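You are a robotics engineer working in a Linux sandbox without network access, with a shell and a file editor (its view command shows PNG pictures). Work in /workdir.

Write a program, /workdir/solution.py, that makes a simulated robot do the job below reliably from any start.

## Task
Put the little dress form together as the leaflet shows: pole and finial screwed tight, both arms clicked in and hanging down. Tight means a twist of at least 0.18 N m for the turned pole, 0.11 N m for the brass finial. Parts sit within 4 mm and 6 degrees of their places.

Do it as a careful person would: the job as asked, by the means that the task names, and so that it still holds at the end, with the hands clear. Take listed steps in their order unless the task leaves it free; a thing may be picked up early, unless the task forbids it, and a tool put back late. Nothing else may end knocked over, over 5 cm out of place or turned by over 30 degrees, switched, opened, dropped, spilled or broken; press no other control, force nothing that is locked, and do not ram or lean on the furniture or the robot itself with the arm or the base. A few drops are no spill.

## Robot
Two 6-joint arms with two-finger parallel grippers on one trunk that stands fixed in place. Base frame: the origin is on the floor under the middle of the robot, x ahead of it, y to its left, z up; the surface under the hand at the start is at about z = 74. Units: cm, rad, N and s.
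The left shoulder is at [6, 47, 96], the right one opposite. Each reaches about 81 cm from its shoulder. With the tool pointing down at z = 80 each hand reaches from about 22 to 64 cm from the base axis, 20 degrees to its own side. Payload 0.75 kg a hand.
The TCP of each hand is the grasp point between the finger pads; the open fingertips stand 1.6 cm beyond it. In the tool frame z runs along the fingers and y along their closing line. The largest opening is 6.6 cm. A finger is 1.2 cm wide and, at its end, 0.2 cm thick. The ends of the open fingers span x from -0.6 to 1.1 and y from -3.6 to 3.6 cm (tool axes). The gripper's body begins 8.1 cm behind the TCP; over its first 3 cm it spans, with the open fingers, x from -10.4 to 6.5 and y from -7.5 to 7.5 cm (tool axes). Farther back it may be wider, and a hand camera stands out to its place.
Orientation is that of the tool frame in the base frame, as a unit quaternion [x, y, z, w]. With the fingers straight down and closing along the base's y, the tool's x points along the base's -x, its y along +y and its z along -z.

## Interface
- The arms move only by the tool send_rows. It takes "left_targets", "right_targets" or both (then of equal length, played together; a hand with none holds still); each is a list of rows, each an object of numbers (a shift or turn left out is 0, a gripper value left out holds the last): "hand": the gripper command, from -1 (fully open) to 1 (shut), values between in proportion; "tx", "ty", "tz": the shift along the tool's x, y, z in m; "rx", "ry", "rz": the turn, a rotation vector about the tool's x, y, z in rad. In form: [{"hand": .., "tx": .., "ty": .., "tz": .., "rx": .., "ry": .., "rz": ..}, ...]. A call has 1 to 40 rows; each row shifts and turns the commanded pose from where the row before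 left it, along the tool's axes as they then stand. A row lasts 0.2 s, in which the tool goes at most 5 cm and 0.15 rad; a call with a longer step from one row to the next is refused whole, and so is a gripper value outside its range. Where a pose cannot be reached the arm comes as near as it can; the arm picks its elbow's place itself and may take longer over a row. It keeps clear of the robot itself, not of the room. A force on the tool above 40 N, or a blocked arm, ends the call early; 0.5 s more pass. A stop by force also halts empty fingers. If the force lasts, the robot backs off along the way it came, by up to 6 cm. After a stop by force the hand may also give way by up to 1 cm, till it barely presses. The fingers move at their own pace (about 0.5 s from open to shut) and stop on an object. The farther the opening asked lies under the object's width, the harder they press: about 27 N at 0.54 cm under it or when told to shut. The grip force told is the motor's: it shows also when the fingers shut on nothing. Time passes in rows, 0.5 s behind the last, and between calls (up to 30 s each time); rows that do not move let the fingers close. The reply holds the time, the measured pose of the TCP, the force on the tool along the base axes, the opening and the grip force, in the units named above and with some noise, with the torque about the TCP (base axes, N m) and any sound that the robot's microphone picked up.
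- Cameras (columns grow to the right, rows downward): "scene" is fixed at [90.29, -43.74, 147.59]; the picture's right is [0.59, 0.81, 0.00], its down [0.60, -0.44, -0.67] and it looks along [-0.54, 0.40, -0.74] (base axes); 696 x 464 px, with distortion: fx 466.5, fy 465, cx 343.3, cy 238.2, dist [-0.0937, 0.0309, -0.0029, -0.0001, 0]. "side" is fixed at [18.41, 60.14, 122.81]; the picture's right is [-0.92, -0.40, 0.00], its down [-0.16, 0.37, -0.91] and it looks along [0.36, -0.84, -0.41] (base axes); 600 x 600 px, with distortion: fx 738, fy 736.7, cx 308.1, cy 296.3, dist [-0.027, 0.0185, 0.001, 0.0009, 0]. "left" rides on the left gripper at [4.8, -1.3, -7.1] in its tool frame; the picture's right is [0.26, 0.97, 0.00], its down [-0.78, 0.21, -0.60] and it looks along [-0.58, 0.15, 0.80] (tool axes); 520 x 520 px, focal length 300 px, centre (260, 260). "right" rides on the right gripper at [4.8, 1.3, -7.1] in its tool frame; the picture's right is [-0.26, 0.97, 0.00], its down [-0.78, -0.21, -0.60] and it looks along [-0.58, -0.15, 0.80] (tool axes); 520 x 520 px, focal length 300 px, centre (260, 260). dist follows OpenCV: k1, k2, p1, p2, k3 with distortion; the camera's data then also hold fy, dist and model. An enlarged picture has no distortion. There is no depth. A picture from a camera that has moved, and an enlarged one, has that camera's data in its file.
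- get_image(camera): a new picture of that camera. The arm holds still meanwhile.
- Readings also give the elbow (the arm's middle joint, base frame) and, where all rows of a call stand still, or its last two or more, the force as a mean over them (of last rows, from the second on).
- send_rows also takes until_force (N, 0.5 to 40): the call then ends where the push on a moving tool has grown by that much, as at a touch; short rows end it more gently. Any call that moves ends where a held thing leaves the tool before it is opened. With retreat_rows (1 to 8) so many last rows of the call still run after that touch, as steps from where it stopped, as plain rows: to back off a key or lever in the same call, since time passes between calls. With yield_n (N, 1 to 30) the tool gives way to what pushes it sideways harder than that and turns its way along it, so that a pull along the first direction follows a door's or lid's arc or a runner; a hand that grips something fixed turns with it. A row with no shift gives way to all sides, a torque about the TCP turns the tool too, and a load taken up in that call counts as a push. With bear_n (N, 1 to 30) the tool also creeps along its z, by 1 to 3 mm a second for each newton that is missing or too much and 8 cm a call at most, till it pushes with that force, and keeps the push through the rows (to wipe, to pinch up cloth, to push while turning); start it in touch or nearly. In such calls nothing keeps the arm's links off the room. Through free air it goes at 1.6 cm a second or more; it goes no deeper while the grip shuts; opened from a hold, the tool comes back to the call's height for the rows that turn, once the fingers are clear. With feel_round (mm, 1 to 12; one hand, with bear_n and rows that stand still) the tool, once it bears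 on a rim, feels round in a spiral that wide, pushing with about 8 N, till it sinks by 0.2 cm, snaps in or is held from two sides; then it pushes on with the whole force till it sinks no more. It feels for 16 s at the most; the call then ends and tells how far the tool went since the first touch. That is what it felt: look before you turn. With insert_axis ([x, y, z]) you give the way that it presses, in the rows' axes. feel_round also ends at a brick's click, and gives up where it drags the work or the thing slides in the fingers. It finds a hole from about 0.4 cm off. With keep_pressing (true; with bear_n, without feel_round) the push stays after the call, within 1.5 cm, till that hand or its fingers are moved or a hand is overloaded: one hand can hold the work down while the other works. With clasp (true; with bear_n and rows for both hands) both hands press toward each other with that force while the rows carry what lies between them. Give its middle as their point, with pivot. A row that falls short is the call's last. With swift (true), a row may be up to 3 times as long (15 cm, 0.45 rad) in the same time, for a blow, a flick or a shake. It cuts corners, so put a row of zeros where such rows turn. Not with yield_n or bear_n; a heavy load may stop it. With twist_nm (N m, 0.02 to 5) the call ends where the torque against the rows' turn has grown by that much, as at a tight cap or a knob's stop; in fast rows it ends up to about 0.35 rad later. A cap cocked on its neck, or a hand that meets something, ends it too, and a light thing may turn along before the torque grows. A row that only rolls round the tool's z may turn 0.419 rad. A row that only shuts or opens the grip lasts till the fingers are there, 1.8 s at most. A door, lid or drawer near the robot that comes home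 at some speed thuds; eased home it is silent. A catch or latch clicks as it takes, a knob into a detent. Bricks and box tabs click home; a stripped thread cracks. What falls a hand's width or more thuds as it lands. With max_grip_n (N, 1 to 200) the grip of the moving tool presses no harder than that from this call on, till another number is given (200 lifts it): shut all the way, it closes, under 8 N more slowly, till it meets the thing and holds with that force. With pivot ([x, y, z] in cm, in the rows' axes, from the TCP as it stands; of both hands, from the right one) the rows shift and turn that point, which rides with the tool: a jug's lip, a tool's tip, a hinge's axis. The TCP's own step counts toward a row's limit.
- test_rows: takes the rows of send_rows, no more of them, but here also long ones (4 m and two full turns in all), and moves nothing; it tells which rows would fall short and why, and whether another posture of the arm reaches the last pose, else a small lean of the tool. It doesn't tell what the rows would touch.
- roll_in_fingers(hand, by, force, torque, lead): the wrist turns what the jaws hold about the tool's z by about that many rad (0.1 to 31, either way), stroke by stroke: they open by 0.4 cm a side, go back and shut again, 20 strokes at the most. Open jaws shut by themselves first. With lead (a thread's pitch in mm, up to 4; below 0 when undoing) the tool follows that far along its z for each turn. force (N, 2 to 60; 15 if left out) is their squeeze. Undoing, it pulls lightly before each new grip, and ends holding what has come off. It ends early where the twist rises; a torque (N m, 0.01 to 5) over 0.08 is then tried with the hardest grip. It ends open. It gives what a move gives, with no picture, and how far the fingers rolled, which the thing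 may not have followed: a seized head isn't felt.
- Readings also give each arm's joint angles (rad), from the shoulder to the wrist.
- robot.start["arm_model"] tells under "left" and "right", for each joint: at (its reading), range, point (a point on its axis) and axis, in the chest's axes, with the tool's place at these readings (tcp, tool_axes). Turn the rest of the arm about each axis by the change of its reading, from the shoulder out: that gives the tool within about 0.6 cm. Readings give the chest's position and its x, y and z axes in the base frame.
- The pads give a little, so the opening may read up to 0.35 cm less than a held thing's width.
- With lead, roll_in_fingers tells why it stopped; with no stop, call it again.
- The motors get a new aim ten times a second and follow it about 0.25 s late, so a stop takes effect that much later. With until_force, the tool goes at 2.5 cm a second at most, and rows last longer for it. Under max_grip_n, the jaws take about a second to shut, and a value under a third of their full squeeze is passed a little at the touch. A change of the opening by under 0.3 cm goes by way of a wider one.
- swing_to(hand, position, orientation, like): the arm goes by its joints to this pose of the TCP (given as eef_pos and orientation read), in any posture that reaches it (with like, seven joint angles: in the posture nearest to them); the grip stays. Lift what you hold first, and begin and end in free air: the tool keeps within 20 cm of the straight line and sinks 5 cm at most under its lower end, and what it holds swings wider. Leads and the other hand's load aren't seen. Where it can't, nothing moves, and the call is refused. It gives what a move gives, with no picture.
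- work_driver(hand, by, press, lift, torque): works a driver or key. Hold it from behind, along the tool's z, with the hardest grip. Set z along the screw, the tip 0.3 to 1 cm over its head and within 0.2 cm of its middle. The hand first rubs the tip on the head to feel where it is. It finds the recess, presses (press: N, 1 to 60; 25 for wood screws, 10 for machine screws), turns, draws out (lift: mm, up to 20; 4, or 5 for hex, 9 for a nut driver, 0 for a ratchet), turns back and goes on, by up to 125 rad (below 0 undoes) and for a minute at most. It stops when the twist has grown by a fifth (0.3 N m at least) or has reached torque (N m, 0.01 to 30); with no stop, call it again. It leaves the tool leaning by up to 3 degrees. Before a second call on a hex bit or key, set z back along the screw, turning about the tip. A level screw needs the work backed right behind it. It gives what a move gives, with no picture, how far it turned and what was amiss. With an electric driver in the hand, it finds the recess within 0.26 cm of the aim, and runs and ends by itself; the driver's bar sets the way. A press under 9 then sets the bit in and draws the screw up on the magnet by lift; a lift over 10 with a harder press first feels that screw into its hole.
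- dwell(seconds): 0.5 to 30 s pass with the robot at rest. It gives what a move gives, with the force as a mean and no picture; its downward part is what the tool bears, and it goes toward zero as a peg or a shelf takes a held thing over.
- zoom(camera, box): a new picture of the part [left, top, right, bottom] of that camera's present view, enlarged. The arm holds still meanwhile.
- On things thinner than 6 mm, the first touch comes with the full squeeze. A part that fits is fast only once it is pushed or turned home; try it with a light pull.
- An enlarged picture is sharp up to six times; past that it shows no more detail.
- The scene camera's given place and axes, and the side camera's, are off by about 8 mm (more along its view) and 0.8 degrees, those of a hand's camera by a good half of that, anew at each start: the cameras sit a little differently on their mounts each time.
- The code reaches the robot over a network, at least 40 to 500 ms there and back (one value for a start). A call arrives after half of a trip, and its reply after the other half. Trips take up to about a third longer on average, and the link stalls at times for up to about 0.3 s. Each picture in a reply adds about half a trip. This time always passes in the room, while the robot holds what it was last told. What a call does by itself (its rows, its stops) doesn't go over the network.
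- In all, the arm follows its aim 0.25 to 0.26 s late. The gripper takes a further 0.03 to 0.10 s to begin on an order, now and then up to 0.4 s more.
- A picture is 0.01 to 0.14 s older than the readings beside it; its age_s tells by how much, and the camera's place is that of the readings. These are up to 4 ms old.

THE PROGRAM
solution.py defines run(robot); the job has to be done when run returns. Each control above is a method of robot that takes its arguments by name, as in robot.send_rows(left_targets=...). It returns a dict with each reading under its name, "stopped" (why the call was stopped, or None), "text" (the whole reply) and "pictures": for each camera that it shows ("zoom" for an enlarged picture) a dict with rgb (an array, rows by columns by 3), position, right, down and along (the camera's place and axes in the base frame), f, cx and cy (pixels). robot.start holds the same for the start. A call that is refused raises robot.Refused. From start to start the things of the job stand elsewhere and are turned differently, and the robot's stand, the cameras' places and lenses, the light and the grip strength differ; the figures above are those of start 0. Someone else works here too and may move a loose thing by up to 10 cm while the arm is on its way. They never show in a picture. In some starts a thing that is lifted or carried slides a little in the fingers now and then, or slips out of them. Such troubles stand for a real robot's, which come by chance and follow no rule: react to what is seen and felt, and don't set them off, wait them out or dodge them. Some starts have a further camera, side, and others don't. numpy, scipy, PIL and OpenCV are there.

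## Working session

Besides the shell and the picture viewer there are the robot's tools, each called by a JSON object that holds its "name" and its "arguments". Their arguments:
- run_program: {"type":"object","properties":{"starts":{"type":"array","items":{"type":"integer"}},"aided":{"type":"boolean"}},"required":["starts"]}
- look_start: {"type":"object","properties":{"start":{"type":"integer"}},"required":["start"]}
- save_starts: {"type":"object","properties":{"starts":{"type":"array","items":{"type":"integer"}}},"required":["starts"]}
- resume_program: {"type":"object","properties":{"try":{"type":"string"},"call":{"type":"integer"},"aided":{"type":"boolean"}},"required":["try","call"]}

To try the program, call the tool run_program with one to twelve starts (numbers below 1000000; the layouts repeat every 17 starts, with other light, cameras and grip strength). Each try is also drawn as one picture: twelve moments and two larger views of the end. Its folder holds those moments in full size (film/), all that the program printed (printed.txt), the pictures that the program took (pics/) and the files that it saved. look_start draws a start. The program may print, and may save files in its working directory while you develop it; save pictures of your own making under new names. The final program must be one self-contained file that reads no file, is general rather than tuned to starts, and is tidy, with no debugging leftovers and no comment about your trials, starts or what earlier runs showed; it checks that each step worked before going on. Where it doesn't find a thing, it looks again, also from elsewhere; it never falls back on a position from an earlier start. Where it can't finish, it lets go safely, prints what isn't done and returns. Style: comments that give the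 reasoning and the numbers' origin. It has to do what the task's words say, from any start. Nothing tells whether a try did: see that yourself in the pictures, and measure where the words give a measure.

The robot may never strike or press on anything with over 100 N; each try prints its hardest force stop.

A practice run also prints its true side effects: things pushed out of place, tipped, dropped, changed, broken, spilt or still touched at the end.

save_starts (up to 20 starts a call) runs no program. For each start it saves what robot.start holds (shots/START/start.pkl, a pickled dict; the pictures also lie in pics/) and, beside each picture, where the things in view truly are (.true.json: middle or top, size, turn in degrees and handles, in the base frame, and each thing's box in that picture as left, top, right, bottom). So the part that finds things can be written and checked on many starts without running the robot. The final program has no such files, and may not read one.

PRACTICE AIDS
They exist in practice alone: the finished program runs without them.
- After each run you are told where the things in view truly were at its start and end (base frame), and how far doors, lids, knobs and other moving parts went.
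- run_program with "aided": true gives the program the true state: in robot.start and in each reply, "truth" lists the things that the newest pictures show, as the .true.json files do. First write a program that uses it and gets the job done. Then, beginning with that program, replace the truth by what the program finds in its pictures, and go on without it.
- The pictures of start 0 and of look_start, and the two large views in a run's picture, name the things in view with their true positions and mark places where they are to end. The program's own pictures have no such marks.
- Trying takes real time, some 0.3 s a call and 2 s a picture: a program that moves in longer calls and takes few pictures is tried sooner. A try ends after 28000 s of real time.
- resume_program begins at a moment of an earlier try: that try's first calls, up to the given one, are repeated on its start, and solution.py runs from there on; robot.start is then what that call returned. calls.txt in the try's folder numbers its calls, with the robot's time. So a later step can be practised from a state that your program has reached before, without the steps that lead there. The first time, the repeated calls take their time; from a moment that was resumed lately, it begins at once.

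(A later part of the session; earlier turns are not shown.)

```bash
cd /workdir && cat src/50_hand.py src/60_room.py
```

```text
# ---------------------------------------------------------------------------------------------
# One arm with its gripper: readings, rows, and moves that make up for the joints' friction
# ---------------------------------------------------------------------------------------------
OPEN = 6.6
TIP = 1.6  # the fingertips stand this far beyond the TCP


class Trouble(Exception):
    """A step did not work out as planned."""


def finger(side):
    """A finger at no opening. Rows: z, half width, and the inner and outer face's y."""
    sections = [(TIP, 0.65, 0, 0.2), (-1, 1.5, 0.15, 1.25), (-4.5, 2.7, 0.45, 2.4), (-6, 3.3, 0.55, 2.7),
                (-8.7, 2.4, 0.65, 2.7)]
    return Block([(x, side * y, z) for z, half, *faces in sections for x in (-half, half) for y in faces])


FINGERS = {side: finger(side) for side in (1, -1)}
# The jaws' rail, the motor housing, the camera, and the bracket on the side opposite the camera.
PALM = [box((-3.4, 3.4), (-7.5, 7.5), (-12, -8.1)), box((-3.2, 3.2), (-3.2, 3.2), (-23, -12)),
        box((3, 6.9), (-3.2, 3.2), (-11.5, -7.1)), box((-12, -3), (-2.7, 2.7), (-16.5, -10.5))]


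def roomy(q):
    """How far the arm is from meeting itself: the wrist its own column or upper arm, and the
    bracket on the gripper the forearm."""
    tool, elbow, wrist, _ = chain(np.zeros(3), q)
    forearm = np.einsum("...i,...ij->...j", unit(elbow - wrist), tool[..., :3, :3])
    corners = np.array([[-12, y, HAND - 16.5] for y in (-2.7, 0, 2.7)])
    along = np.maximum(forearm @ corners.T, 0)
    bracket = np.sqrt((corners ** 2).sum(1) - along ** 2).min(-1) - 2.5
    column = np.maximum(np.linalg.norm(wrist[..., :2], axis=-1) - 12, wrist[..., 2] - 20)
    return np.minimum(bracket, np.minimum(column, np.linalg.norm(wrist, axis=-1) - 16))


class Camera(Body):
    def __init__(self, belief, parent, local, sd, name, robot):
        super().__init__(belief, parent, local, sd)
        self.name, self.lens = name, View(robot.start["pictures"][name])

    def preview(self, pose=None):
        """A view that serves to tell where things would show."""
        self.lens.pose = self.pose if pose is None else pose
        return self.lens


class Hand:
    """Friction leaves each joint free play: it stands still while its command is within BAND
    (measured by reversing each joint) and trails by half of that while it moves. So commands lead
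    by that half. A steady sag does not matter: `command` is reckoned anew from each joint that moved."""
    BAND = np.array([9, 17, 13, 3, 4, 8]) * 1e-3
    GRAIN = 6e-4  # a change of a joint below this is not worth asking for
    REVERSAL = np.array([1.2, 2, 2, 4, 3, 4]) * 1e-3  # and below this not worth crossing the band for
    STRAIGHT = 0.22  # a wrist bent by less is too near its singular posture

    def __init__(self, robot, belief, side):
        self.robot, self.side, self.shoulder = robot, side, SHOULDER[side]
        self.linkage = Linkage(belief, side)
        self.read(robot.start)
        self.command, self.way, self.held = self.joints, np.zeros(6), None
        self.mount = inverse(self.read_pose) @ camera_pose(robot.start["pictures"][side])
        self.camera = Camera(belief, self.linkage, self.mount, [0.35] * 3 + [0.007] * 3, side, robot)

    @property
    def joints(self):
        return self.linkage.joints

    @property
    def pose(self):
        return self.linkage.pose

    def read(self, reply):
        name = self.side + "_"
        self.gap, self.grip_force = reply[name + "finger_gap"], reply[name + "grasp_force"]
        self.force, self.moment = np.array(reply[name + "wrist_force"]), np.array(reply[name + "moment"])
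        self.read_pose = frame(reply[name + "eef_pos"], Rotation.from_quat(reply[name + "orientation"]).as_matrix())
        self.locate(self.read_pose, np.delete(reply[name + "joint angles"], 2) * MIRROR[self.side], 7e-4)

    def locate(self, pose, q, q_sd):
        """Joint angles from the tool's pose, which is read more finely than they are."""
        sd = np.repeat([0.015, 7e-4], 3)
        J = jacobian(self.shoulder, q) / sd[:, None]
        error = twist_between(chain(self.shoulder, q)[0], pose) / sd
        self.linkage.moved_to(q + np.linalg.solve(J.T @ J + np.eye(6) / q_sd ** 2, J.T @ error))

    def solids(self, pose=None, gap=None):
        """The gripper as (pose, solids) pairs."""
        pose, gap = self.pose if pose is None else pose, self.gap if gap is None else gap
        return [(pose, PALM)] + [(pose @ frame((0, side * gap / 2, 0)), [f]) for side, f in FINGERS.items()]

    def postures(self, pose, spare=0.06):
        """Joint readings that bring the tool to pose, clear of the limits, the nearest first."""
        fit = [q for q in self.linkage.postures(pose)
               if (q > JOINT_LOW + spare).all() and (q < JOINT_HIGH - spare).all()
               and q[2] > 0.3 + 2 * spare and abs(q[4]) > self.STRAIGHT / 2 + 2 * spare and roomy(q) > 15 * spare]
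        return sorted(fit, key=lambda q: np.abs(q - self.joints).sum())

    def posture(self, pose, near=None, spare=0.01):
        """The posture for a pose that lies on the same branch as the present one."""
        near = self.joints if near is None else near
        for q in self.postures(pose, spare):
            if np.abs(q - near).max() < 1.2:
                return q
        raise Trouble(f"the {self.side} arm does not reach there")

    def rows(self, commands, gap=None):
        poses = chain(self.shoulder, np.array([self.command, *commands]))[0]
        rows = []
        for before, after in zip(poses, poses[1:]):
            step = inverse(before) @ after
            rows.append(dict(zip(("tx", "ty", "tz", "rx", "ry", "rz"),
                                 map(float, np.r_[step[:3, 3] / 100, turn_of(step[:3, :3])]))))
        if gap is not None:
            rows[0]["hand"] = 1 - 2 * gap / OPEN
        return rows

    def send(self, rows, **options):
        for first in range(0, len(rows), 40):
            reply = self.robot.send_rows(**{self.side + "_targets": rows[first:first + 40]}, **options)
            self.read(reply)
            if reply["stopped"]:
                break
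        return reply

    def follow(self, path, rest=2, gap=None):
        """Run through the postures of path, a row each, then put the commands back into the
        middle of the bands so that the joints stop creeping. Returns what is left to go."""
        start = q = self.joints
        commands, way = [], np.zeros(6)
        for goal in path:
            moving = np.abs(goal - q) > self.GRAIN
            way = np.where(moving, np.sign(goal - q), way)
            q = np.where(moving, goal, q)
            if not commands:
                commands.append(start + way * self.BAND / 2)
            commands.append(q + way * self.BAND / 2)
        reply = self.send(self.rows(commands + commands[-1:] * rest + [q], gap))
        left = q - self.joints
        stuck = np.abs(self.joints - start) < self.GRAIN
        self.command, self.way = np.where(stuck, q, self.joints), np.zeros(6)
        if reply["stopped"]:
            self.command = self.joints
            raise Trouble(f"the {self.side} arm was stopped: {reply['stopped']}")
        return left

    def travel(self, waypoints, speed=3.5, gap=None):
        """Go through postures on straight lines of the joints, easing off at each corner."""
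        path, q = [], self.joints
        for goal in waypoints:
            if q[4] * goal[4] < 0:
                # Rows cannot tell the robot which way to pass a straight wrist; a swing can.
                edge = np.sign(q[4]) * self.STRAIGHT
                before, after = (q + (goal - q) * np.clip((q[4] - e) / (q[4] - goal[4]), 0, 1) for e in (edge, -edge))
                self.follow(path + self.eased(q, before, speed), 1, gap)
                self.swing(after)
                path, q = [], self.joints
            path += self.eased(q, goal, speed)
            q = goal
        self.follow(path, 3, gap)

    def eased(self, q, goal, speed):
        """Rows may be 5 cm and 0.15 rad long; the eased line is pi/2 faster in its middle."""
        poses = chain(self.shoulder, np.linspace(q, goal, 30))[0]
        length = max(np.linalg.norm(np.diff(poses[:, :3, 3], axis=0), axis=1).max() * 29 / speed,
                     np.linalg.norm(np.diff(poses[:, :3, :3], axis=0), axis=(1, 2)).max() * 29 / 0.18,
                     np.abs(goal - q).max() / 0.16)
        count = int(length * np.pi / 2) + 1
        return [q + (goal - q) * (1 - np.cos(np.pi * i / count)) / 2 for i in range(1, count + 1)]

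    def swing(self, q):
        pose = chain(self.shoulder, q)[0]
        try:
            self.read(self.robot.swing_to(hand=self.side, position=pose[:3, 3].tolist(),
                                          orientation=Rotation.from_matrix(pose[:3, :3]).as_quat().tolist(),
                                          like=np.insert(q * MIRROR[self.side], 2, 0).tolist()))
        except self.robot.Refused:
            raise Trouble(f"the {self.side} wrist cannot bend over here")
        self.command, self.way = self.joints, np.zeros(6)

    def line(self, goal, pace):
        """Postures along the straight line of the tool to goal, pace cm apart."""
        start, path = self.pose, [self.joints]
        twist = twist_between(start, goal)
        count = int(max(np.linalg.norm(twist[:3]) / pace, np.linalg.norm(twist[3:]) / 0.08)) + 1
        for i in range(1, count + 1):
            path.append(self.posture(nudged(start, twist * i / count), path[-1]))
        return path[1:]

    def glide(self, goal, pace=1.0):
        self.follow(self.line(goal, pace))
        return twist_between(self.pose, goal)

    def settle(self, goal, within=0.07, tries=4, lever=0.0):
        """Bring the tool to goal in free air, judged at `lever` cm beyond the TCP. The robot's
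        aims scatter by about 0.5 mm, so this is partly a matter of trying again."""
        point = np.array([0, 0, lever])
        for attempt in range(tries + 1):
            off = max(np.linalg.norm(carry(goal, point) - carry(self.pose, point)),
                      5 * np.linalg.norm(twist_between(self.pose, goal)[3:]))
            if off < within or attempt == tries:
                return off
            self.glide(goal)

    def feed(self, goal, axis=None, gain=0.5):
        """One row to goal, and the joints stay at the edges of their bands: the steadiest way to
        make a short move. Only a share of the last error is made up, since about half of it is
        scatter; none along `axis`, where it may come from a touch. Returns what is left to go."""
        expected = self.command - self.way * self.BAND / 2
        error = self.joints - expected
        if axis is not None:
            J = jacobian(self.shoulder, self.joints)
            error -= np.linalg.solve(J, np.r_[axis, 0, 0, 0]) * (axis @ J[:3] @ error)
        error *= np.where(self.way == 0, np.sign(gain), gain)
        step = self.posture(goal) - expected - error
        way = np.where(np.abs(step) > self.REVERSAL, np.sign(step), self.way)
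        moves = step * way > 0
        self.command = self.command + moves * error
        command = self.command + moves * step + (way - self.way) * self.BAND / 2
        if self.send(self.rows([command]) + [{}])["stopped"]:
            self.command, self.way = self.joints, np.zeros(6)
            raise Trouble(f"the {self.side} arm met something hard")
        self.command, self.way = command, way
        return twist_between(self.pose, goal)[:3]

    def push(self, goal, force, step=0.3, gain=0.0):
        """Go on to goal in steps; True if the push grows by `force` first. While all joints keep
        going one way their friction is steady, and the force reads to about 1 N."""
        axis = unit(goal[:3, 3] - self.pose[:3, 3])
        ahead = (goal[:3, 3] - self.linkage.tool(self.command - self.way * self.BAND / 2)[:3, 3]) @ axis
        left, free = (goal[:3, 3] - self.pose[:3, 3]) @ axis, self.force @ axis
        while left > step / 2:
            ahead -= step
            before, left = left, self.feed(shifted(goal, -axis * ahead), axis, gain) @ axis
            if free - self.force @ axis > force or left - ahead > 1 + force / 5:
                return True
            if before - left > step / 2:
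                free = (free + self.force @ axis) / 2
        return False

    def roll(self, angle, **options):
        """Turn the last joint alone; rows that do only that may be 0.419 rad long."""
        count = int(abs(angle) / 0.41) + 1
        stopped = self.send([{"rz": float(angle / count)}] * count, **options)["stopped"]
        self.command = self.command + [0, 0, 0, 0, 0, angle]
        if stopped:
            self.command, self.way = self.joints, np.zeros(6)
        return stopped

    def relax(self):
        """Stop pushing."""
        q = self.joints
        self.send(self.rows([q]))
        self.command, self.way = q, np.zeros(6)

    def grip(self, gap, force=200):
        self.send([{"hand": float(1 - 2 * gap / OPEN)}], max_grip_n=force)
# ---------------------------------------------------------------------------------------------
# The room: parts, what the arms have to keep clear of, and ways through it
# ---------------------------------------------------------------------------------------------
def skin_points(solids, gap=0.7):
    """Points all over the solids, about gap apart."""
    points = []
    for solid in solids:
        rows = np.arange(len(solid.z))
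        for k in np.interp(np.linspace(0, solid.run[-1], int(solid.run[-1] / gap) + 2), solid.run, rows):
            count = max(1, int(2 * np.pi * np.interp(k, rows, solid.radius[:, 0]) / gap + 0.99))
            ring = solid.surface(np.full(count, k), np.arange(count) * 2 * np.pi / count)[0]
            points.append(carry(solid.pose, ring))
    return np.concatenate(points)


def hull_of(points):
    """A coarse convex solid round the points: their extremes in 26 directions."""
    directions = np.array([d for d in itertools.product((-1, 0, 1), repeat=3) if any(d)])
    return Block(points[np.unique((points @ directions.T).argmax(0))])


def to_segments(points, a, b):
    """Distances (n, k) of k points from n segments."""
    along = b - a
    t = np.clip(((points - a[:, None]) * along[:, None]).sum(2) / (along * along).sum(1)[:, None], 0, 1)
    return np.linalg.norm(points - a[:, None] - t[..., None] * along[:, None], axis=2)


class Part(Body):
    def __init__(self, belief, name, solids, heavy=False):
        super().__init__(belief, None, np.eye(4), np.zeros(6))
        self.name, self.solids, self.heavy, self.known = name, solids, heavy, False
        self.points = skin_points(solids)
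        self.hull = hull_of(self.points)
        self.middle = (self.points.min(0) + self.points.max(0)) / 2
        self.size = np.linalg.norm(self.points - self.middle, axis=1).max()
        self.girth = np.median(np.ptp(self.points, axis=0)) / 2

    @property
    def centre(self):
        return carry(self.pose, self.middle)

    def tipped(self, tools, ends):
        """Whether these tool poses tip a heavy part so far that it would swivel in the fingers."""
        up = ends[0, 2, :3]
        limit = max(12 * DEG, angle_between(up, ends[1, 2, :3]) + 12 * DEG)
        return self.heavy and (tools[:, 2, :3] @ up).min() < np.cos(limit)

    def rides_on(self, other):
        node = self
        while isinstance(node, Body) and node is not other:
            node = node.parent
        return node is other


class Room:
    """Knows where things are, and plans the arms' ways between them."""
    LINK = 3.8  # radius of the arms' links

    def __init__(self, hands, parts):
        self.hands, self.parts = hands, parts
        self.leaflet_x = lambda y: 100.0
        self.clutter = np.zeros((0, 3))

    def other(self, hand):
        return next(h for h in self.hands if h is not hand)

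    def screens(self, camera, but=()):
        """All that can hide something from the camera, as (pose, solids) pairs."""
        screens = [(p.pose, p.solids) for p in self.parts if p.known and p not in but]
        for hand in self.hands:
            if hand in but:
                continue
            palm, *fingers = hand.solids()
            screens += fingers
            if hand.camera is not camera:
                _, elbow, wrist, _ = chain(hand.shoulder, hand.joints + hand.linkage.errors[:6])
                screens += [palm] + [(frame(a, turn_between(UP, unit(b - a))), [LINK_BLOCK])
                                     for a, b in ((wrist, elbow), (elbow, hand.shoulder))]
        return screens

    def furniture(self, points, floor):
        """Distance from the table, the robot's own plate and the leaflet, which leans back."""
        x, y, z = np.moveaxis(points, -1, 0)
        plate = np.maximum(x - 19, z - 83.5)
        leaflet = np.maximum(0.9 * (self.leaflet_x(y) + 0.45 * (z - TABLE_Z) - x), z - TABLE_Z - 27)
        return np.minimum(z - floor, np.minimum(plate, leaflet))

    def obstacles(self, hand, but):
        """Points with radii: the parts, the clutter and the other arm."""
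        points = [self.clutter] + [carry(p.pose, p.points) for p in self.parts
                                   if p.known and p not in but and not p.rides_on(hand.linkage)]
        radii = [np.zeros(sum(map(len, points)))]
        other = self.other(hand)
        if other not in but:
            _, elbow, wrist, _ = chain(other.shoulder, other.joints + other.linkage.errors[:6])
            links = np.vstack([np.linspace(other.shoulder, elbow, 12), np.linspace(elbow, wrist, 12)])
            shell = np.vstack([carry(pose, s.shell) for pose, solids in other.solids() for s in solids])
            points += [links, shell]
            radii += [np.full(len(links), self.LINK + 1), np.full(len(shell), 0.5)]
        return np.vstack(points), np.concatenate(radii)

    def clearance(self, hand, postures, gap=None, load=None, but=(), floor=TABLE_Z, enough=5.0):
        """For each posture, how far the arm stays from all else, up to `enough`. `load` is a
        list of (part, its pose in the tool); what the hand holds now, if left out."""
        postures = np.atleast_2d(postures)
        tools = hand.linkage.tool(postures)
        _, elbows, wrists, _ = chain(hand.shoulder, postures + hand.linkage.errors[:6])
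        if load is None:
            load = [(p, inverse(hand.pose) @ p.pose) for p in self.parts if p.rides_on(hand.linkage)]
        pieces = [(pose, s) for pose, solids in hand.solids(np.eye(4), gap) for s in solids]
        pieces += [(pose, part.hull) for part, pose in load]
        corners = np.vstack([carry(pose, s.corners) for pose, s in pieces])
        corners = np.einsum("nij,kj->nki", tools[:, :3, :3], corners) + tools[:, None, :3, 3]
        links = np.linspace(elbows, wrists, 4).swapaxes(0, 1)
        clear = np.minimum(self.furniture(corners, floor).min(1), self.furniture(links, floor).min(1) - self.LINK)
        clear = np.minimum(clear, enough)
        points, radii = self.obstacles(hand, [*but, *(part for part, _ in load)])
        if len(points):
            clear = np.minimum(clear, (to_segments(points, elbows, wrists) - radii).min(1) - self.LINK)
            local = np.einsum("nki,nij->nkj", points - tools[:, None, :3, 3], tools[:, :3, :3])
            for pose, solid in pieces:
                box_of = carry(pose, solid.corners)
                pad = enough + radii[:, None]
                i, k = np.nonzero(((local > box_of.min(0) - pad) & (local < box_of.max(0) + pad)).all(2))
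                np.minimum.at(clear, i, solid.distance(carry(inverse(pose), local[i, k])) - radii[k])
        return clear

    def raised(self, hand, q, height):
        """A posture with the tool higher up, drawn in and tipped outward as far as that takes."""
        pose = hand.linkage.tool(q)
        outward = level(heading(pose[:3, 3] - hand.shoulder))
        for inward, tip in [(0, 0), (0.3, 0.015), (0.6, 0.03), (0.9, 0.045)]:
            twist = height * np.r_[UP - inward * outward, tip * np.cross(outward, UP)]
            for higher in hand.postures(nudged(pose, twist)):
                if np.abs(higher - q).max() < 0.6 + 0.04 * height:
                    return higher
        return None

    def plan(self, hand, goal, gap=None, margin=2.5):
        """Waypoints to goal. Near either end the way may be as tight as that end is."""
        start, floor = hand.joints, TABLE_Z + 3  # with the margin that clears the cotton reels
        gap = max(hand.gap, gap or 0)
        ends = hand.linkage.tool(np.array([start, goal]))
        at_ends = self.clearance(hand, [start, goal], gap, floor=floor)

        def free(a, b):
            line = np.linspace(a, b, int(np.abs((b - a) * [60, 60, 45, 20, 20, 12]).sum() / 2.5) + 2)
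            tools = hand.linkage.tool(line)
            away = (np.linalg.norm(tools[:, None, :3, 3] - ends[:, :3, 3], axis=2)
                    + 3 * np.linalg.norm(tools[:, None, :3, :3] - ends[:, :3, :3], axis=(2, 3)))
            needed = np.minimum(margin, (at_ends - 0.3 + 0.15 * away).min(1))
            if roomy(line[1:]).min() < min(roomy(start), 0) or hand.held is not None and hand.held.tipped(tools, ends):
                return False
            return all((self.clearance(hand, line[i::4], gap, floor=floor, enough=margin) >= needed[i::4]).all()
                       for i in range(min(4, len(line))))

        if free(start, goal):
            return [goal]
        outs, ins = [start], [goal]
        for height in (4, 9, 15, 22, 30):
            for ladder, end in ((outs, start), (ins, goal)):
                higher = self.raised(hand, end, height)
                if higher is not None and free(ladder[-1], higher):
                    ladder.append(higher)
                    for i, j in itertools.product(range(len(outs)), range(len(ins))):
                        if (outs[i] is higher or ins[j] is higher) and free(outs[i], ins[j]):
                            return self.shortened(outs[:i + 1] + ins[j::-1], free)
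        # Two trees of random postures grow toward each other.
        random, trees = np.random.default_rng(0), [[outs[:i + 1] for i in range(len(outs))],
                                                   [ins[:i + 1] for i in range(len(ins))]]
        for attempt in range(150):
            q = np.clip((start + goal) / 2 + [0, -0.4, 0, 0, 0, 0] + random.normal(size=6) * 0.45,
                        JOINT_LOW + [0.1, 0.1, 0.5, 0.1, 0.1, 0.1], JOINT_HIGH - 0.1)
            q[4] = np.copysign(max(abs(q[4]), hand.STRAIGHT), q[4])
            joined = []
            for tree in trees:
                branch = min(tree, key=lambda b: np.abs(b[-1] - q).sum())
                if free(branch[-1], q):
                    tree.append(branch + [q])
                    joined.append(branch)
            if len(joined) == 2:
                return self.shortened(joined[0] + [q] + joined[1][::-1], free)
        raise Trouble(f"no free way for the {hand.side} arm")

    @staticmethod
    def shortened(way, free):
        short = [way[0]]
        for i in range(1, len(way) - 1):
            if not free(short[-1], way[i + 1]):
                short.append(way[i])
        return short[1:] + way[-1:]

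    def go(self, hand, goal, gap=None):
        hand.travel(self.plan(hand, goal, gap), 3.5 if hand.held is None else 2.5, gap)


LINK_BLOCK = box((-3, 3), (-3, 3), (-3, FOREARM + 3))
```

```bash
cd /workdir && cat src/70_sight.py src/80_skills.py
```

```text
# ---------------------------------------------------------------------------------------------
# Sight: aiming a camera, and feeding what it shows to the belief
# ---------------------------------------------------------------------------------------------
class Sight:
    def __init__(self, robot, belief, room):
        self.robot, self.belief, self.room = robot, belief, room
        self.fixed = [Camera(belief, None, camera_pose(picture), [0.8] * 3 + [0.012] * 3, name, robot)
                      for name, picture in robot.start["pictures"].items() if name not in SHOULDER]

    def snap(self, camera, points=None, border=0.0):
        """A new picture, enlarged to the points and `border` cm round them if they are given."""
        lens, name, box_ = camera.preview(), camera.name, None
        if points is not None:
            pixel = np.clip(lens.project(points), 0, lens.size)
            border = border * lens.focal / np.linalg.norm(np.mean(points, 0) - lens.eye)
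            # Enlarged pictures keep the camera's proportions, and are sharp up to six times.
            part = max(((np.ptp(pixel, axis=0) + 2 * border) / lens.size).max(), 1 / 6)
            if part < 0.85:
                half = lens.size * part / 2
                middle = np.clip((pixel.min(0) + pixel.max(0)) / 2, half, lens.size - half)
                box_ = [int(round(v)) for v in np.r_[middle - half, middle + half]]
        if box_ is None:
            picture = self.robot.get_image(camera=name)["pictures"][name]
        else:
            picture = self.robot.zoom(camera=name, box=box_)["pictures"]["zoom"]
        for hand in self.room.hands:
            if hand.camera is camera:
                hand.locate(camera_pose(picture) @ inverse(hand.mount), hand.joints, 0.01)
        view = View(picture)
        view.camera, view.pose = camera, camera.pose
        return view

    def relative(self, part, node):
        """How the part's pose, seen from a camera or another node, depends on the state."""
        point = part.pose[:3, 3]
        return part.sensitivity(point) - node.sensitivity(point)

    def doubt(self, part, node, point=None):
        """The largest standard deviation of where a point of the part is, seen from node."""
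        point = part.centre if point is None else point
        spread = self.belief.spread(part.sensitivity(point) - node.sensitivity(point))
        return np.sqrt(np.linalg.eigvalsh(spread[:3, :3])[-1])

    def fit(self, view, part):
        view.pose = view.camera.pose
        return Fit(view, part.solids, part.pose, self.belief.spread(self.relative(part, view.camera)),
                   self.room.screens(view.camera, [part]))

    def take_in(self, view, part, fit):
        """The shapes are good to about 0.2 mm, stuffed ones to a further 0.4 % of the piece in
        view, and their size tells the distance to 0.4 %."""
        stuffing = 0.004 * np.ptp(fit.edges.points, axis=0).max() * (part.solids[0].colour == "linen")
        along = np.r_[(part.pose[:3, 3] - view.eye) * 0.004, 0, 0, 0]
        slop = np.diag([0.02 + stuffing] * 3 + [0.004] * 3) ** 2 + np.outer(along, along)
        fade = np.linalg.inv(np.eye(6) + fit.information @ slop)
        self.belief.update(self.relative(part, view.camera), fade @ fit.information, fade @ fit.evidence)
        view.pose = view.camera.pose

    def measure(self, view, part):
        """True if the part shows where it is believed to be, False if not, None if it is hidden."""
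        middle = view.project(part.centre)
        reach = part.size * view.focal / np.linalg.norm(part.centre - view.eye)
        if (middle < -reach).any() or (middle > view.size + reach).any() or \
                (part.centre - view.eye) @ view.pose[:3, 2] < 2:
            return None
        fit = self.fit(view, part)
        if fit.count < (20 if fit.share > 0.25 else 60):
            return None
        if fit.support < 0.62 or fit.surprise > 35:
            return False
        # Where the search was wide, a partial match may well be something else.
        if self.doubt(part, view.camera) > 0.3 * part.girth and (fit.share < 0.7 or fit.support < 0.75):
            return None
        self.take_in(view, part, fit)
        return True

    def measure_all(self, view, first=()):
        """Fit every known part. Large and well-known ones go first and steady the others."""
        parts = sorted((p for p in self.room.parts if p.known),
                       key=lambda p: self.doubt(p, view.camera) / p.girth - 0.02 * (p in first))
        return {part: self.measure(view, part) for part in parts}

    def look(self, camera, *parts, points=None):
        """Take a picture of these parts, or of these points on them, and tell which showed."""
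        if points is None and parts:
            points = np.vstack([carry(p.pose, p.hull.corners) for p in parts])
        border = 0.6 + 2.5 * max((self.doubt(p, camera) for p in parts), default=0)
        seen = self.measure_all(self.snap(camera, points, border), parts)
        return [seen[part] for part in parts]

    def viewpoints(self, hand, target, distances, rolls=(0,)):
        """(posture, direction from target to camera, distance) that put target a little above
        the picture's middle, where the fingers are not."""
        mount = hand.camera.local
        ray = mount[:3, :3] @ unit([0, -0.22, 1])
        across = unit(np.array([0, 1, 0]) - ray * ray[1])
        in_tool = np.c_[np.cross(across, ray), across, ray]
        outward = heading(target - hand.shoulder)
        for azimuth, elevation, distance, roll in itertools.product(
                outward + np.arange(-120, 121, 20) * DEG, np.arange(12, 90, 12) * DEG, distances, rolls):
            axes = tool_axes(azimuth, np.pi / 2 - elevation, roll)
            R = axes @ in_tool.T
            for q in hand.postures(frame(target - distance * axes[:, 2] - R @ mount[:3, 3], R)):
                yield q, -axes[:, 2], distance

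    def aim(self, hand, points, distance, dislike, rolls=(0,), but=()):
        """Move to the least disliked viewpoint that shows most of the points."""
        points = np.atleast_2d(points)
        distances = distance * np.array([1, 1.3, 1.7])
        options = [(dislike(direction) + 0.8 * np.log(far / distance) + 0.06 * np.abs(q - hand.joints).sum()
                    + 0.15 * abs(q[3]) + 0.3 * (q[4] < 0), q)
                   for q, direction, far in self.viewpoints(hand, points.mean(0), distances, rolls)]
        screens = self.room.screens(hand.camera, [hand, *but])
        ways_tried = 0
        for _, q in sorted(options, key=lambda option: option[0]):
            tool = hand.linkage.tool(q)
            if hand.camera.preview(tool @ hand.camera.local).shows(points, screens).mean() < 0.7 or \
                    self.room.clearance(hand, q, OPEN, floor=TABLE_Z + 2.5, enough=3.5)[0] < 3:
                continue
            try:
                way = self.room.plan(hand, q, OPEN)
            except Trouble:
                ways_tried += 1
                if ways_tried > 3:
                    break
                continue
            hand.travel(way, gap=OPEN)
            return True
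        return False


def from_about(azimuth, elevation):
    """A dislike for viewpoints: their angle from this direction, as seen from the target."""
    wish = level(azimuth) * np.cos(elevation) + UP * np.sin(elevation)
    return lambda direction: 1.5 * angle_between(direction, wish)
# ---------------------------------------------------------------------------------------------
# Handling: picking parts up and putting them down
# ---------------------------------------------------------------------------------------------
# Where each round part is held: height on its axis, width there, and how far beyond the TCP.
HOLDS = {"iron foot": (3.2, 0.58, 0.8), "pin dish": (0.85, 5.57, 1.0), "turned pole": (3.8, 2.6, 1.0),
         "brass collar": (0.75, 3.0, 1.0), "linen torso": (19.3, 2.7, 0.9), "neck cap": (0.7, 3.06, 1.0),
         "brass finial": (1.9, 2.4, 0.5)}
YAWS = np.arange(24) * 15 * DEG


class Grasp:
    """The tool's pose in a part's frame, and the postures to take and to leave the part."""

    def __init__(self, local, width, cost):
        self.local, self.width, self.cost = local, width, cost
        self.gap = min(width + 2.2, OPEN)


Move = namedtuple("Move", "cost hand grasp goal taking leaving")


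def awkwardness(q):
    """The wrist is least exact when nearly straight, and a rolled forearm settles slowly."""
    return 0.3 * abs(q[3]) + 0.08 * abs(q[5]) + 3 * max(0.45 - abs(q[4]), 0) + 0.3 * (q[4] < 0) + max(0.7 - q[2], 0)


class Handler:
    def __init__(self, robot):
        self.robot, self.belief = robot, Belief()
        self.hands = self.left, self.right = [Hand(robot, self.belief, side) for side in SHOULDER]
        shapes = [("iron foot", FOOT, True), ("pin dish", DISH), ("turned pole", POLE), ("brass collar", COLLAR),
                  ("linen torso", TORSO, True), ("neck cap", CAP), ("brass finial", FINIAL),
                  ("padded arm", ARM), ("padded arm", ARM)]
        self.parts = [Part(self.belief, *shape) for shape in shapes]
        self.foot, self.dish, self.pole, self.collar, self.torso, self.cap, self.finial, *self.arms = self.parts
        self.room = Room(self.hands, self.parts)
        self.sight = Sight(robot, self.belief, self.room)

    def grasps(self, part, pitches):
        """Ways to hold a round part, the fingers leaning from its axis by one of the pitches."""
        height, width, beyond = HOLDS[part.name]
        for pitch, azimuth in itertools.product(pitches, YAWS):
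            R = tool_axes(azimuth, pitch)
            tool = part.pose @ frame(UP * height - R[:, 2] * beyond, R)
            if abs(tool[2, 1]) < 0.2 and tool[2, 2] < 0.05:
                lowest = carry(tool, FINGERS[1].corners)[:, 2].min()
                tool = shifted(tool, UP * max(TABLE_Z + 0.22 - lowest, 0))
                yield Grasp(inverse(part.pose) @ tool, width, abs(pitch) * (0.3 if part is self.torso else 1.2))

    @staticmethod
    def stand_off(pose, part, tool):
        """How far the tool backs along its fingers till they are well clear of the part."""
        local = carry(inverse(tool) @ pose, part.points)
        return np.clip(TIP + 2.5 - local[np.abs(local[:, 0]) < 2, 2].min(initial=0), 5, 12)

    def rate(self, hand, tools, gap, load, but):
        """(cost, postures) for running through tool poses; None if out of reach or blocked."""
        for q in sorted(hand.postures(tools[0]), key=awkwardness):
            postures = [q]
            try:
                for tool in tools[1:]:
                    postures.append(hand.posture(tool, postures[-1], 0.05))
            except Trouble:
                continue
            # The fingertips may come close to the table; nothing else should come close to anything.
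            clear = self.room.clearance(hand, postures, gap, load, [*but, self.room.other(hand)], TABLE_Z - 1.5, 2).min()
            palm = carry(tools[0], np.vstack([block.corners for block in PALM]))[:, 2].min() - TABLE_Z
            clear = min(clear, palm - 0.5)
            if clear > 0.4:
                return awkwardness(q) + 0.8 * max(1.6 - clear, 0) ** 2, postures
        return None

    def choose(self, part, grasps, goals, approach, hands, fine=False):
        """The cheapest way to take the part to one of the goals, (cost, pose) pairs, where it
        arrives against the vector `approach`, given in the goal's axes. `fine` work there is
        unsteady with a stretched elbow."""
        quick, exact, options = {}, {}, []

        def at_least(hand, tool):
            key = hand.side, (tool.round(2) + 0).tobytes()
            if key not in quick:
                quick[key] = min(map(awkwardness, hand.postures(tool)), default=np.inf)
            return quick[key], key

        for hand, grasp in itertools.product(hands, grasps):
            taking, take_key = at_least(hand, part.pose @ grasp.local)
            for cost, goal in goals if taking < np.inf else ():
                leaving, leave_key = at_least(hand, goal @ grasp.local)
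                if leaving < np.inf:
                    options.append((grasp.cost + cost + taking + leaving, cost, hand, grasp, goal, take_key, leave_key))
        best = None
        for bound, cost, hand, grasp, goal, take_key, leave_key in sorted(options, key=lambda option: option[0]):
            if best is not None and bound >= best.cost:
                break
            if take_key not in exact:
                tool = part.pose @ grasp.local
                back = self.stand_off(part.pose, part, tool)
                tools = [tool, shifted(tool, UP * 3), tool @ frame((0, 0, -back / 2)), tool @ frame((0, 0, -back))]
                exact[take_key] = self.rate(hand, tools, grasp.gap, [], [part])
            if exact[take_key] and leave_key not in exact:
                tool = goal @ grasp.local
                tools = [tool, tool @ frame((0, 0, -4)), goal @ frame(approach) @ grasp.local]
                exact[leave_key] = self.rate(hand, tools, min(grasp.width + 1, OPEN), [], [part])
            if exact[take_key] and exact[leave_key]:
                (taking_cost, taking), (leaving_cost, leaving) = exact[take_key], exact[leave_key]
                cost += grasp.cost + taking_cost + leaving_cost + 5 * fine * max(1.1 - leaving[-1][2], 0)
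                if best is None or cost < best.cost:
                    way = hand.linkage.tool(np.linspace(taking[1], leaving[-1], 7))
                    if not part.tipped(way, way[[0, -1]]):
                        best = Move(cost, hand, grasp, goal, taking, leaving)
        return best

    def park(self, hand):
        """Folded up in front of its own shoulder, the arm is out of the other's way."""
        self.room.go(hand, np.array([-0.3 * np.sign(hand.shoulder[1]), -0.45, 1.9, 0, 1.35, 0]))

    def go(self, hand, postures, gap=None):
        """Go to the last of the postures. The other arm gives way if it is near any of them."""
        other = self.room.other(hand)
        if other.held is None and self.room.clearance(hand, postures, OPEN, [], self.parts, 0).min() < 4 and \
                self.room.clearance(hand, postures, OPEN, [], [*self.parts, other], 0).min() > \
                self.room.clearance(hand, postures, OPEN, [], self.parts, 0).min():
            self.park(other)
        try:
            self.room.go(hand, postures[-1], gap)
        except Trouble:
            if other.held is not None:
                raise
            self.park(other)
            self.room.go(hand, postures[-1], gap)

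    def take(self, part, move):
        """Approach, look again, close the fingers and lift. The part then rides on the hand."""
        hand, grasp = move.hand, move.grasp
        self.go(hand, move.taking, OPEN)
        for back in (1.8, 0):
            if not self.sight.look(hand.camera, part)[0] and back:
                raise Trouble(f"the {part.name} is not where it was")
            tool = part.pose @ grasp.local
            if back:
                hand.settle(tool @ frame((0, 0, -self.stand_off(part.pose, part, tool))), 0.3, 1)
                hand.grip(grasp.gap)
            hand.glide(tool @ frame((0, 0, -back)))
        hand.settle(tool, 0.1, 2)
        hand.grip(0)
        if not -0.5 < hand.gap - grasp.width < 0.3:
            raise Trouble(f"the fingers closed to {hand.gap:.1f} cm on the {part.name}")
        self.attach(hand, part, grasp)
        lifted = shifted(hand.pose, UP * 3)
        hand.glide(lifted)
        hand.settle(lifted, 0.6, 2)

    def attach(self, hand, part, grasp):
        """The jaws centre the part between them and set it parallel to their faces."""
        doubt = self.sight.doubt(part, hand.linkage)
        in_tool = inverse(hand.pose) @ part.pose
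        axis = in_tool[:3, 2]
        in_tool[:3, :3] = turn_between(axis, unit(axis * [1, 0, 1])) @ in_tool[:3, :3]
        in_tool[1, 3] -= carry(in_tool, grasp.local[:3, 3] + grasp.local[:3, 2])[1]
        part.put(hand.linkage, hand.pose @ in_tool, [doubt + 0.08, 0.08, doubt + 0.05, 0.02, 0.03, 0.02])
        hand.held = part

    def tool_for(self, hand, pose):
        """Where the tool has to be for the part that it holds to be at pose."""
        return pose @ inverse(hand.held.local)

    def let_go(self, hand, parent, pose, sd, opening=1.2):
        """Open the fingers a little and back off along them."""
        part = hand.held
        hand.grip(min(hand.gap + opening, OPEN))
        part.put(parent, pose, sd)
        hand.held = None
        back = self.stand_off(part.pose, part, hand.pose)
        for share in (1, 0.7, 0.4):
            try:
                return hand.glide(hand.pose @ frame((0, 0, -back * share)), 1.5)
            except Trouble:
                continue

    def put_down(self, part, move):
        hand = move.hand
        self.go(hand, move.leaving)
        self.sight.look(hand.camera, part)
        for height in (2, 1.4, 0.9):
            hand.feed(self.tool_for(hand, shifted(move.goal, UP * height)), gain=0.7)
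        hand.push(self.tool_for(hand, shifted(move.goal, UP * -2)), 8 if part is self.foot else 3.5)
        standing = frame(np.r_[part.pose[:2, 3], move.goal[2, 3]], move.goal[:3, :3])
        self.let_go(hand, None, standing, [0.3, 0.3, 0.01, 0.001, 0.001, 0.05])
        return self.sight.look(hand.camera, part)[0]
```

```bash
cd /workdir && cat src/85_fitting.py dev/harness.py dev/h2.py dev/e1.py dev/e5.py dev/build.py dev/lib.py
```

```text
# ---------------------------------------------------------------------------------------------
# Fitting: bringing a held part onto its stud or into its hole
# ---------------------------------------------------------------------------------------------
# seat: the part's final pose in the base's frame; out: the way off it, in the same frame;
# entry: how far out the tip meets the mouth; mouth: where they meet, in the base's frame.
Mate = namedtuple("Mate", "base seat out entry mouth")


def stacked(base, seat, top):
    return Mate(base, frame(UP * seat), UP, top - seat, UP * top)


class Fitter(Handler):
    def offer(self, hand, mate, out):
        """The tool's pose that holds its part `out` cm off the seat; a round part keeps its turn."""
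        part, seat = hand.held, mate.base.pose @ shifted(mate.seat, mate.out * out)
        if part not in self.arms:
            seat = frame(seat[:3, 3], turn_between(part.pose[:3, 2], seat[:3, 2]) @ part.pose[:3, :3])
        return self.tool_for(hand, seat)

    def standing_out(self, part, mate):
        """How far the part is off its seat: along the way in, and aside."""
        off = (inverse(mate.base.pose) @ part.pose)[:3, 3] - mate.seat[:3, 3]
        return off @ mate.out, np.linalg.norm(np.cross(off, mate.out))

    def watch(self, hand, mate):
        """Bring the other hand's camera up, looking along the line on which the fingers close:
        a held part can swivel about that line."""
        observer, mouth = self.room.other(hand), carry(mate.base.pose, mate.mouth)
        side = hand.pose[:3, 1] * np.sign(hand.pose[:3, 1] @ (observer.shoulder - mouth))
        return self.sight.aim(observer, mouth + np.outer([-0.5, 0, 0.5], UP), 20,
                              from_about(heading(side), 20 * DEG), but=[mate.base, hand.held])

    def look_at_mate(self, camera, part, mate):
        mouth = carry(mate.base.pose, mate.mouth)
        points = np.vstack([carry(part.pose, part.hull.corners),
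                            mouth + (2.5 + 0.3 * part.size) * np.vstack([np.eye(3), -np.eye(3)])])
        part_seen, base_seen = self.sight.look(camera, part, mate.base, points=points)
        return part_seen and base_seen is not False

    def insert(self, hand, mate):
        """Peck: come down lightly, and if the part lands beside the mouth, lift it and look again.
        Pressing on would swivel it in the fingers."""
        part, camera = hand.held, self.room.other(hand).camera
        for _ in range(6):
            hand.glide(self.offer(hand, mate, mate.entry + 1.6))
            hand.feed(self.offer(hand, mate, mate.entry + 1.2), gain=0.8)
            if not self.look_at_mate(camera, part, mate):
                raise Trouble(f"the {part.name} is not seen over the {mate.base.name}")
            for out in (0.9, 0.65, 0.4):
                hand.feed(self.offer(hand, mate, mate.entry + out))
            if not hand.push(self.offer(hand, mate, mate.entry - 0.8), 3.5, 0.25, 0.3):
                return
            self.look_at_mate(camera, part, mate)
            if self.standing_out(part, mate)[0] < mate.entry - 0.35:
                return
        raise Trouble(f"the {part.name} does not go onto the {mate.base.name}")

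    def mount(self, part, mate, move):
        hand = move.hand
        self.take(part, move)
        self.sight.look(hand.camera, part)
        self.go(hand, move.leaving)
        self.sight.look(hand.camera, part, mate.base)
        self.watch(hand, mate)
        if mate.base is self.torso:
            self.belief.loosen(self.torso.slot, [0.1] * 3 + [0.003] * 3)
        self.insert(hand, mate)
        camera = self.room.other(hand).camera
        for force in (4.5, 7, 9):
            hand.push(self.offer(hand, mate, -1.0), force, 0.4)
            self.look_at_mate(camera, part, mate)
            out = self.standing_out(part, mate)[0]
            if out < 0.5:
                break
        seat = mate.base.pose @ shifted(mate.seat, mate.out * out)
        seat[:3, :3] = turn_between(part.pose[:3, 2], seat[:3, 2]) @ part.pose[:3, :3]
        hand.relax()
        self.let_go(hand, mate.base, seat, [0.04, 0.04, 0.2, 0.01, 0.01, 0.05])
        self.look_at_mate(camera, part, mate)
import pickle,base64,zlib,time,traceback,sys
np.set_printoptions(precision=3,suppress=True,linewidth=200)
LOG=open('log.txt','w')
def log(*a):
    print(G['calls'],*a,file=LOG); LOG.flush()
G=dict(calls=0,t=0,truth={},reply=None,n=0,pics=True)
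class Spy:
    def __init__(s,robot): s._r=robot; s.start=robot.start; s.Refused=robot.Refused
    def __getattr__(s,name):
        if name.startswith('_'): raise AttributeError(name)
        f=getattr(s._r,name)
        def call(**k):
            r=f(**k); G['calls']+=1; G['t']=r.get('t',G['t']); G['reply']=r
            if r.get('pictures') and r.get('truth'): G['truth']=r['truth']
            if r.get('stopped') or 'reach' in r['text'] or 'sound' in r['text'].lower() or name in('roll_in_fingers','swing_to') or 'feel_round' in k:
                log('TEXT',name,{a:b for a,b in k.items() if 'targets' not in a},' | '.join(l for l in r['text'].split('\n') if not l.startswith(('left_','right_','chest','truth'))))
            return r
        return call
    def __getstate__(s): return {}
def overlay(view,room,name,note=''):
    im=view.rgb.copy();view.pose=view.camera.pose
    for p in room.parts:
        if p.known and (p.centre-view.eye)@view.pose[:3,2]>2:
            e=Edges(view,p.solids,p.pose,room.screens(view.camera,[p]))
            if len(e.points):
                u=np.round(e.pixels(view,p.pose)[0]).astype(int); im[u[:,1],u[:,0]]=(0,255,0)
    cv2.putText(im,name+' '+note,(4,14),0,0.45,(255,255,0),1)
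    cv2.imwrite(name+'.jpg',im[:,:,::-1],[1,92])
_fit,_all=Sight.fit,Sight.measure_all
def fit(s,view,part):
    f=_fit(s,view,part)
    if f.count>=20: view.notes=getattr(view,'notes',[])+['%s %.2f/%.0f/%.1f'%(part.name.split()[-1],f.support,f.surprise,f.share)+(' d'+str(f.twist[:3].round(2)) if np.abs(f.twist[:3]).max()>.08 else '')]
    return f
def measure_all(s,view,first=()):
    r=_all(s,view,first);G['n']+=1;name='v%03d_%s'%(G['calls'],view.camera.name)
    log(name,'f%.0f'%view.focal,', '.join(getattr(view,'notes',[])))
    if G['pics']: overlay(view,s.room,name)
    return r
Sight.fit,Sight.measure_all=fit,measure_all
_send=Hand.send
def send(s,rows,**k):
    r=_send(s,rows,**k)
    n=sys._getframe(1).f_code.co_name
    if G.get('verbose',1): log(' '+s.side[0],n+('' if n=='feed' else str(len(rows))),'%.2f %.2f %.2f'%tuple(s.pose[:3,3]),'F %.0f %.0f %.1f'%tuple(s.force),*(['Mz',s.moment[2]] if n=='roll' else []),*(['gap',s.gap,s.grip_force] if n=='grip' else []),*(['q',s.joints.round(2)] if len(rows)>9 else []))
    return r
Hand.send=send
def true_of(part):
    c=[t for t in G['truth'] if t['name']==part.name]
    return min(c,key=lambda t:np.linalg.norm(part.centre-t['centre'])) if c else None
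def compare(job,*parts):
    for p in parts or job.parts:
        t=true_of(p)
        if t and p.known: log('  ',p.name,'est',p.centre.round(2),'est-true',(p.centre-t['centre']).round(2),'tilt est %.1f true'%(angle_between(p.pose[:3,2],UP)/DEG),t['tilt'],'yaw',t['yaw'])
class P(pickle.Pickler):
    def persistent_id(s,o):
        if isinstance(o,Spy): return 'robot'
        if isinstance(o,View): return 'lens'
        if isinstance(o,list):
            for n in 'FOOT DISH POLE COLLAR TORSO CAP FINIAL ARM'.split():
                if o is globals()[n]: return n
def snapshot(job):
    d=dict(cov=job.belief.covariance,hands=[{k:getattr(h,k) for k in('mount','command','way')}|dict(err=h.linkage.errors,joints=h.joints,held=job.parts.index(h.held) if h.held else None) for h in job.hands],
      nodes=[(n.local,job.belief.nodes.index(n.parent) if n.parent is not None else None,getattr(n,'known',None)) if isinstance(n,Body) else None for n in job.belief.nodes],
      lens={c.name:(c.lens.focal,c.lens.centre,c.lens.size) for c in job.belief.nodes if isinstance(c,Camera)},extra=getattr(job,'extra',{}),calls=G['calls'],clutter=job.room.clutter)
    return d
def checkpoint(job,name):
    job.robot.dwell(seconds=0.5)
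    pickle.dump(snapshot(job),open('ck_%s.pkl'%name,'wb'));log('CHECKPOINT',name,G['calls'])
def restore(cls,robot,d):
    pics={}
    for n,(f,c,size) in d['lens'].items():
        pics[n]=dict(rgb=np.zeros((size[1],size[0],3),np.uint8),position=[0,0,0],right=[1,0,0],down=[0,1,0],along=[0,0,1],f=f,cx=c[0]+.5,cy=c[1]+.5)
    robot.start=dict(robot.start,pictures=pics)
    job=cls(robot);job.belief.covariance=d['cov']
    for n,x in zip(job.belief.nodes,d['nodes']):
        if x: n.local=x[0];n.parent=None if x[1] is None else job.belief.nodes[x[1]];n.known=x[2]
    for h,x in zip(job.hands,d['hands']):
        for k in('mount','command','way'): setattr(h,k,x.get(k,np.zeros(6)))
        h.linkage.errors=x['err'];h.held=None if x['held'] is None else job.parts[x['held']]
    job.belief.covariance=d['cov'];job.extra=d['extra'];job.room.clutter=d['clutter'];G['calls']=d['calls']
    return job
def seed_from_truth(job,truth,sd=0.5):
    for t in truth:
        c=np.array(t['centre']);cand=[p for p in job.parts if p.name==t['name']]
        if not cand or any(p.known and np.linalg.norm(p.centre-c)<4 for p in cand): continue
        p=[p for p in cand if not p.known]
        if not p: continue
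        p=p[0];yaw=t['yaw']*DEG
        if p.name=='padded arm':
            x=level(yaw+np.pi/2);z=level(yaw)*np.sign(np.cos(yaw))+UP*.022;R=np.c_[x,np.cross(z,x),z]
            o=c-R@p.middle;o[2]=74.99;p.put(None,frame(o,R),[sd,sd,.03,.015,.01,.05])
        else: p.put(None,frame([c[0],c[1],74],about(2,yaw)),[sd,sd,.01,.001,.001,.05*(p is job.torso)])
        p.known=True
def run(robot):
    robot=Spy(robot)
    try: main(robot)
    except Exception: log(traceback.format_exc())
def rel(job,p,mate):
    t=[true_of(x) for x in (p,mate.base)]
    log('REL',p.name,(inverse(mate.base.pose)@p.pose)[:3,3].round(2),'tilt %.1f'%(angle_between(p.pose[:3,2],UP)/DEG),'err',*['%s t%s y%s'%((x.centre-y['centre']).round(2),y['tilt'],y['yaw']) for x,y in zip((p,mate.base),t) if y])
_lam=Fitter.look_at_mate
def lam(job,c,p,m):
    r=_lam(job,c,p,m);rel(job,p,m);return r
Fitter.look_at_mate=lam
PITCHES=np.arange(-40,41,10)*DEG
PITCHES=np.arange(-90,91,10)*DEG
def mates(job):
    return {job.dish:stacked(job.foot,2.2,4),job.pole:stacked(job.foot,2.6,4),job.collar:stacked(job.pole,6.5,12.6),job.torso:stacked(job.pole,7.88,12.6),job.cap:stacked(job.torso,20,21.9),job.finial:stacked(job.torso,21,21.9)}
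def mount(job,p,hands=None,pitches=PITCHES):
    mate=mates(job)[p];t0=time.process_time()
    m=job.choose(p,list(job.grasps(p,pitches)),[(0,mate.base.pose@mate.seat@frame(R=about(2,a))) for a in YAWS],mate.out*(mate.entry+2),hands or job.hands,True)
    log('MOUNT',p.name,'cpu',time.process_time()-t0,m.cost,m.hand.side,'pitch',m.grasp.cost/1.5/DEG,m.taking[0],m.leaving[0])
    job.mount(p,mate,m)
def relay(job,p,xy,hands=None):
    m=job.choose(p,list(job.grasps(p,PITCHES)),[(0,frame([*xy,74],about(2,a))) for a in YAWS],(0,0,3),hands or job.hands)
    log('RELAY',p.name,m.cost,m.hand.side,m.taking[0],m.leaving[0])
    job.take(p,m);job.sight.look(m.hand.camera,p);log(job.put_down(p,m));compare(job,p)
def main(robot):
    job=Handler(robot);S=job.sight;seed_from_truth(job,robot.start['truth'],.05)
    log([p.name for p in job.parts if not p.known])
    job.room.leaflet_x=lambda y:62.
    for h in job.hands:
        q=job.room.raised(h,h.joints,max(108-h.pose[2,3],1));h.travel([q])
    for h in job.hands: S.look(h.camera)
    for c in S.fixed: S.look(c,job.foot,job.dish,job.collar)
    for h in job.hands:
        o=job.room.other(h)
        park=o.postures(frame(o.shoulder+[26,0,0]+[0,-np.sign(o.shoulder[1])*10,14],tool_axes(-np.sign(o.shoulder[1])*.37,.3)))[0]
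        job.room.go(o,park)
        tgt=np.array([42,np.sign(h.shoulder[1])*3,75.]);back=heading(h.shoulder-tgt)
        for az,el,roll,d in((0,65,1.3,26),(.7,40,0,24),(-.7,40,0,24),(0,65,-1.3,24),(0,25,0,28)):
            t0=time.process_time();ok=S.aim(h,tgt,d,from_about(back+az,el*DEG),(roll,));log('aim',ok,h.joints,'cpu %.1f'%(time.process_time()-t0))
            S.look(h.camera)
            log('doubt tcp-foot %.3f'%S.doubt(job.foot,h.linkage))
        compare(job);log(h.linkage.errors,h.camera.local[:3,3]-h.mount[:3,3])
    checkpoint(job,'cal')
def main(robot):
    job=restore(Fitter,robot,CK);S=job.sight;job.room.leaflet_x=lambda y:62.
    job.collar.put(job.pole,job.pole.pose@frame((0,0,6.5)),[.04,.04,.04,.005,.005,0])
    mount(job,job.torso);checkpoint(job,'torso')
    mount(job,job.cap);checkpoint(job,'cap')
    mount(job,job.finial);checkpoint(job,'finial')
import glob,sys,base64,zlib
def source(extra=()):
    out=[]
    for f in sorted(glob.glob('/workdir/src/*.py'))+list(extra):
        if f.endswith('.pkl'): out.append('CK=pickle.loads(zlib.decompress(base64.b64decode(%r)))'%base64.b64encode(zlib.compress(open(f,'rb').read())))
        else: out.append(open(f).read().strip('\n'))
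    return '\n\n\n'.join(out)+'\n'
if __name__=='__main__':
    open('/workdir/solution.py','w').write(source(sys.argv[1:]))
import sys,pickle,time,glob,json
sys.path.insert(0,'/workdir/dev')
from sheet import sheet
for _f in sorted(glob.glob('/workdir/src/*.py')): exec(compile(open(_f).read(),_f,'exec'))
np.set_printoptions(precision=3,suppress=True,linewidth=200)
def draw(v,items,scale=1,screens=()):
    im=cv2.resize(v.rgb,None,fx=scale,fy=scale,interpolation=cv2.INTER_CUBIC)
    for k,(pose,solids) in enumerate(items):
        e=Edges(v,solids,pose,[o for j,o in enumerate(items) if j!=k]+list(screens))
        for u,kind in zip(e.pixels(v,pose)[0],e.kind):
            x,y=np.round((u+0.5)*scale-0.5).astype(int); c=[(0,255,0),(0,255,255),(255,0,255)][int(kind)]
            im[y:y+min(scale,2),x:x+min(scale,2)]=c
    return im
```

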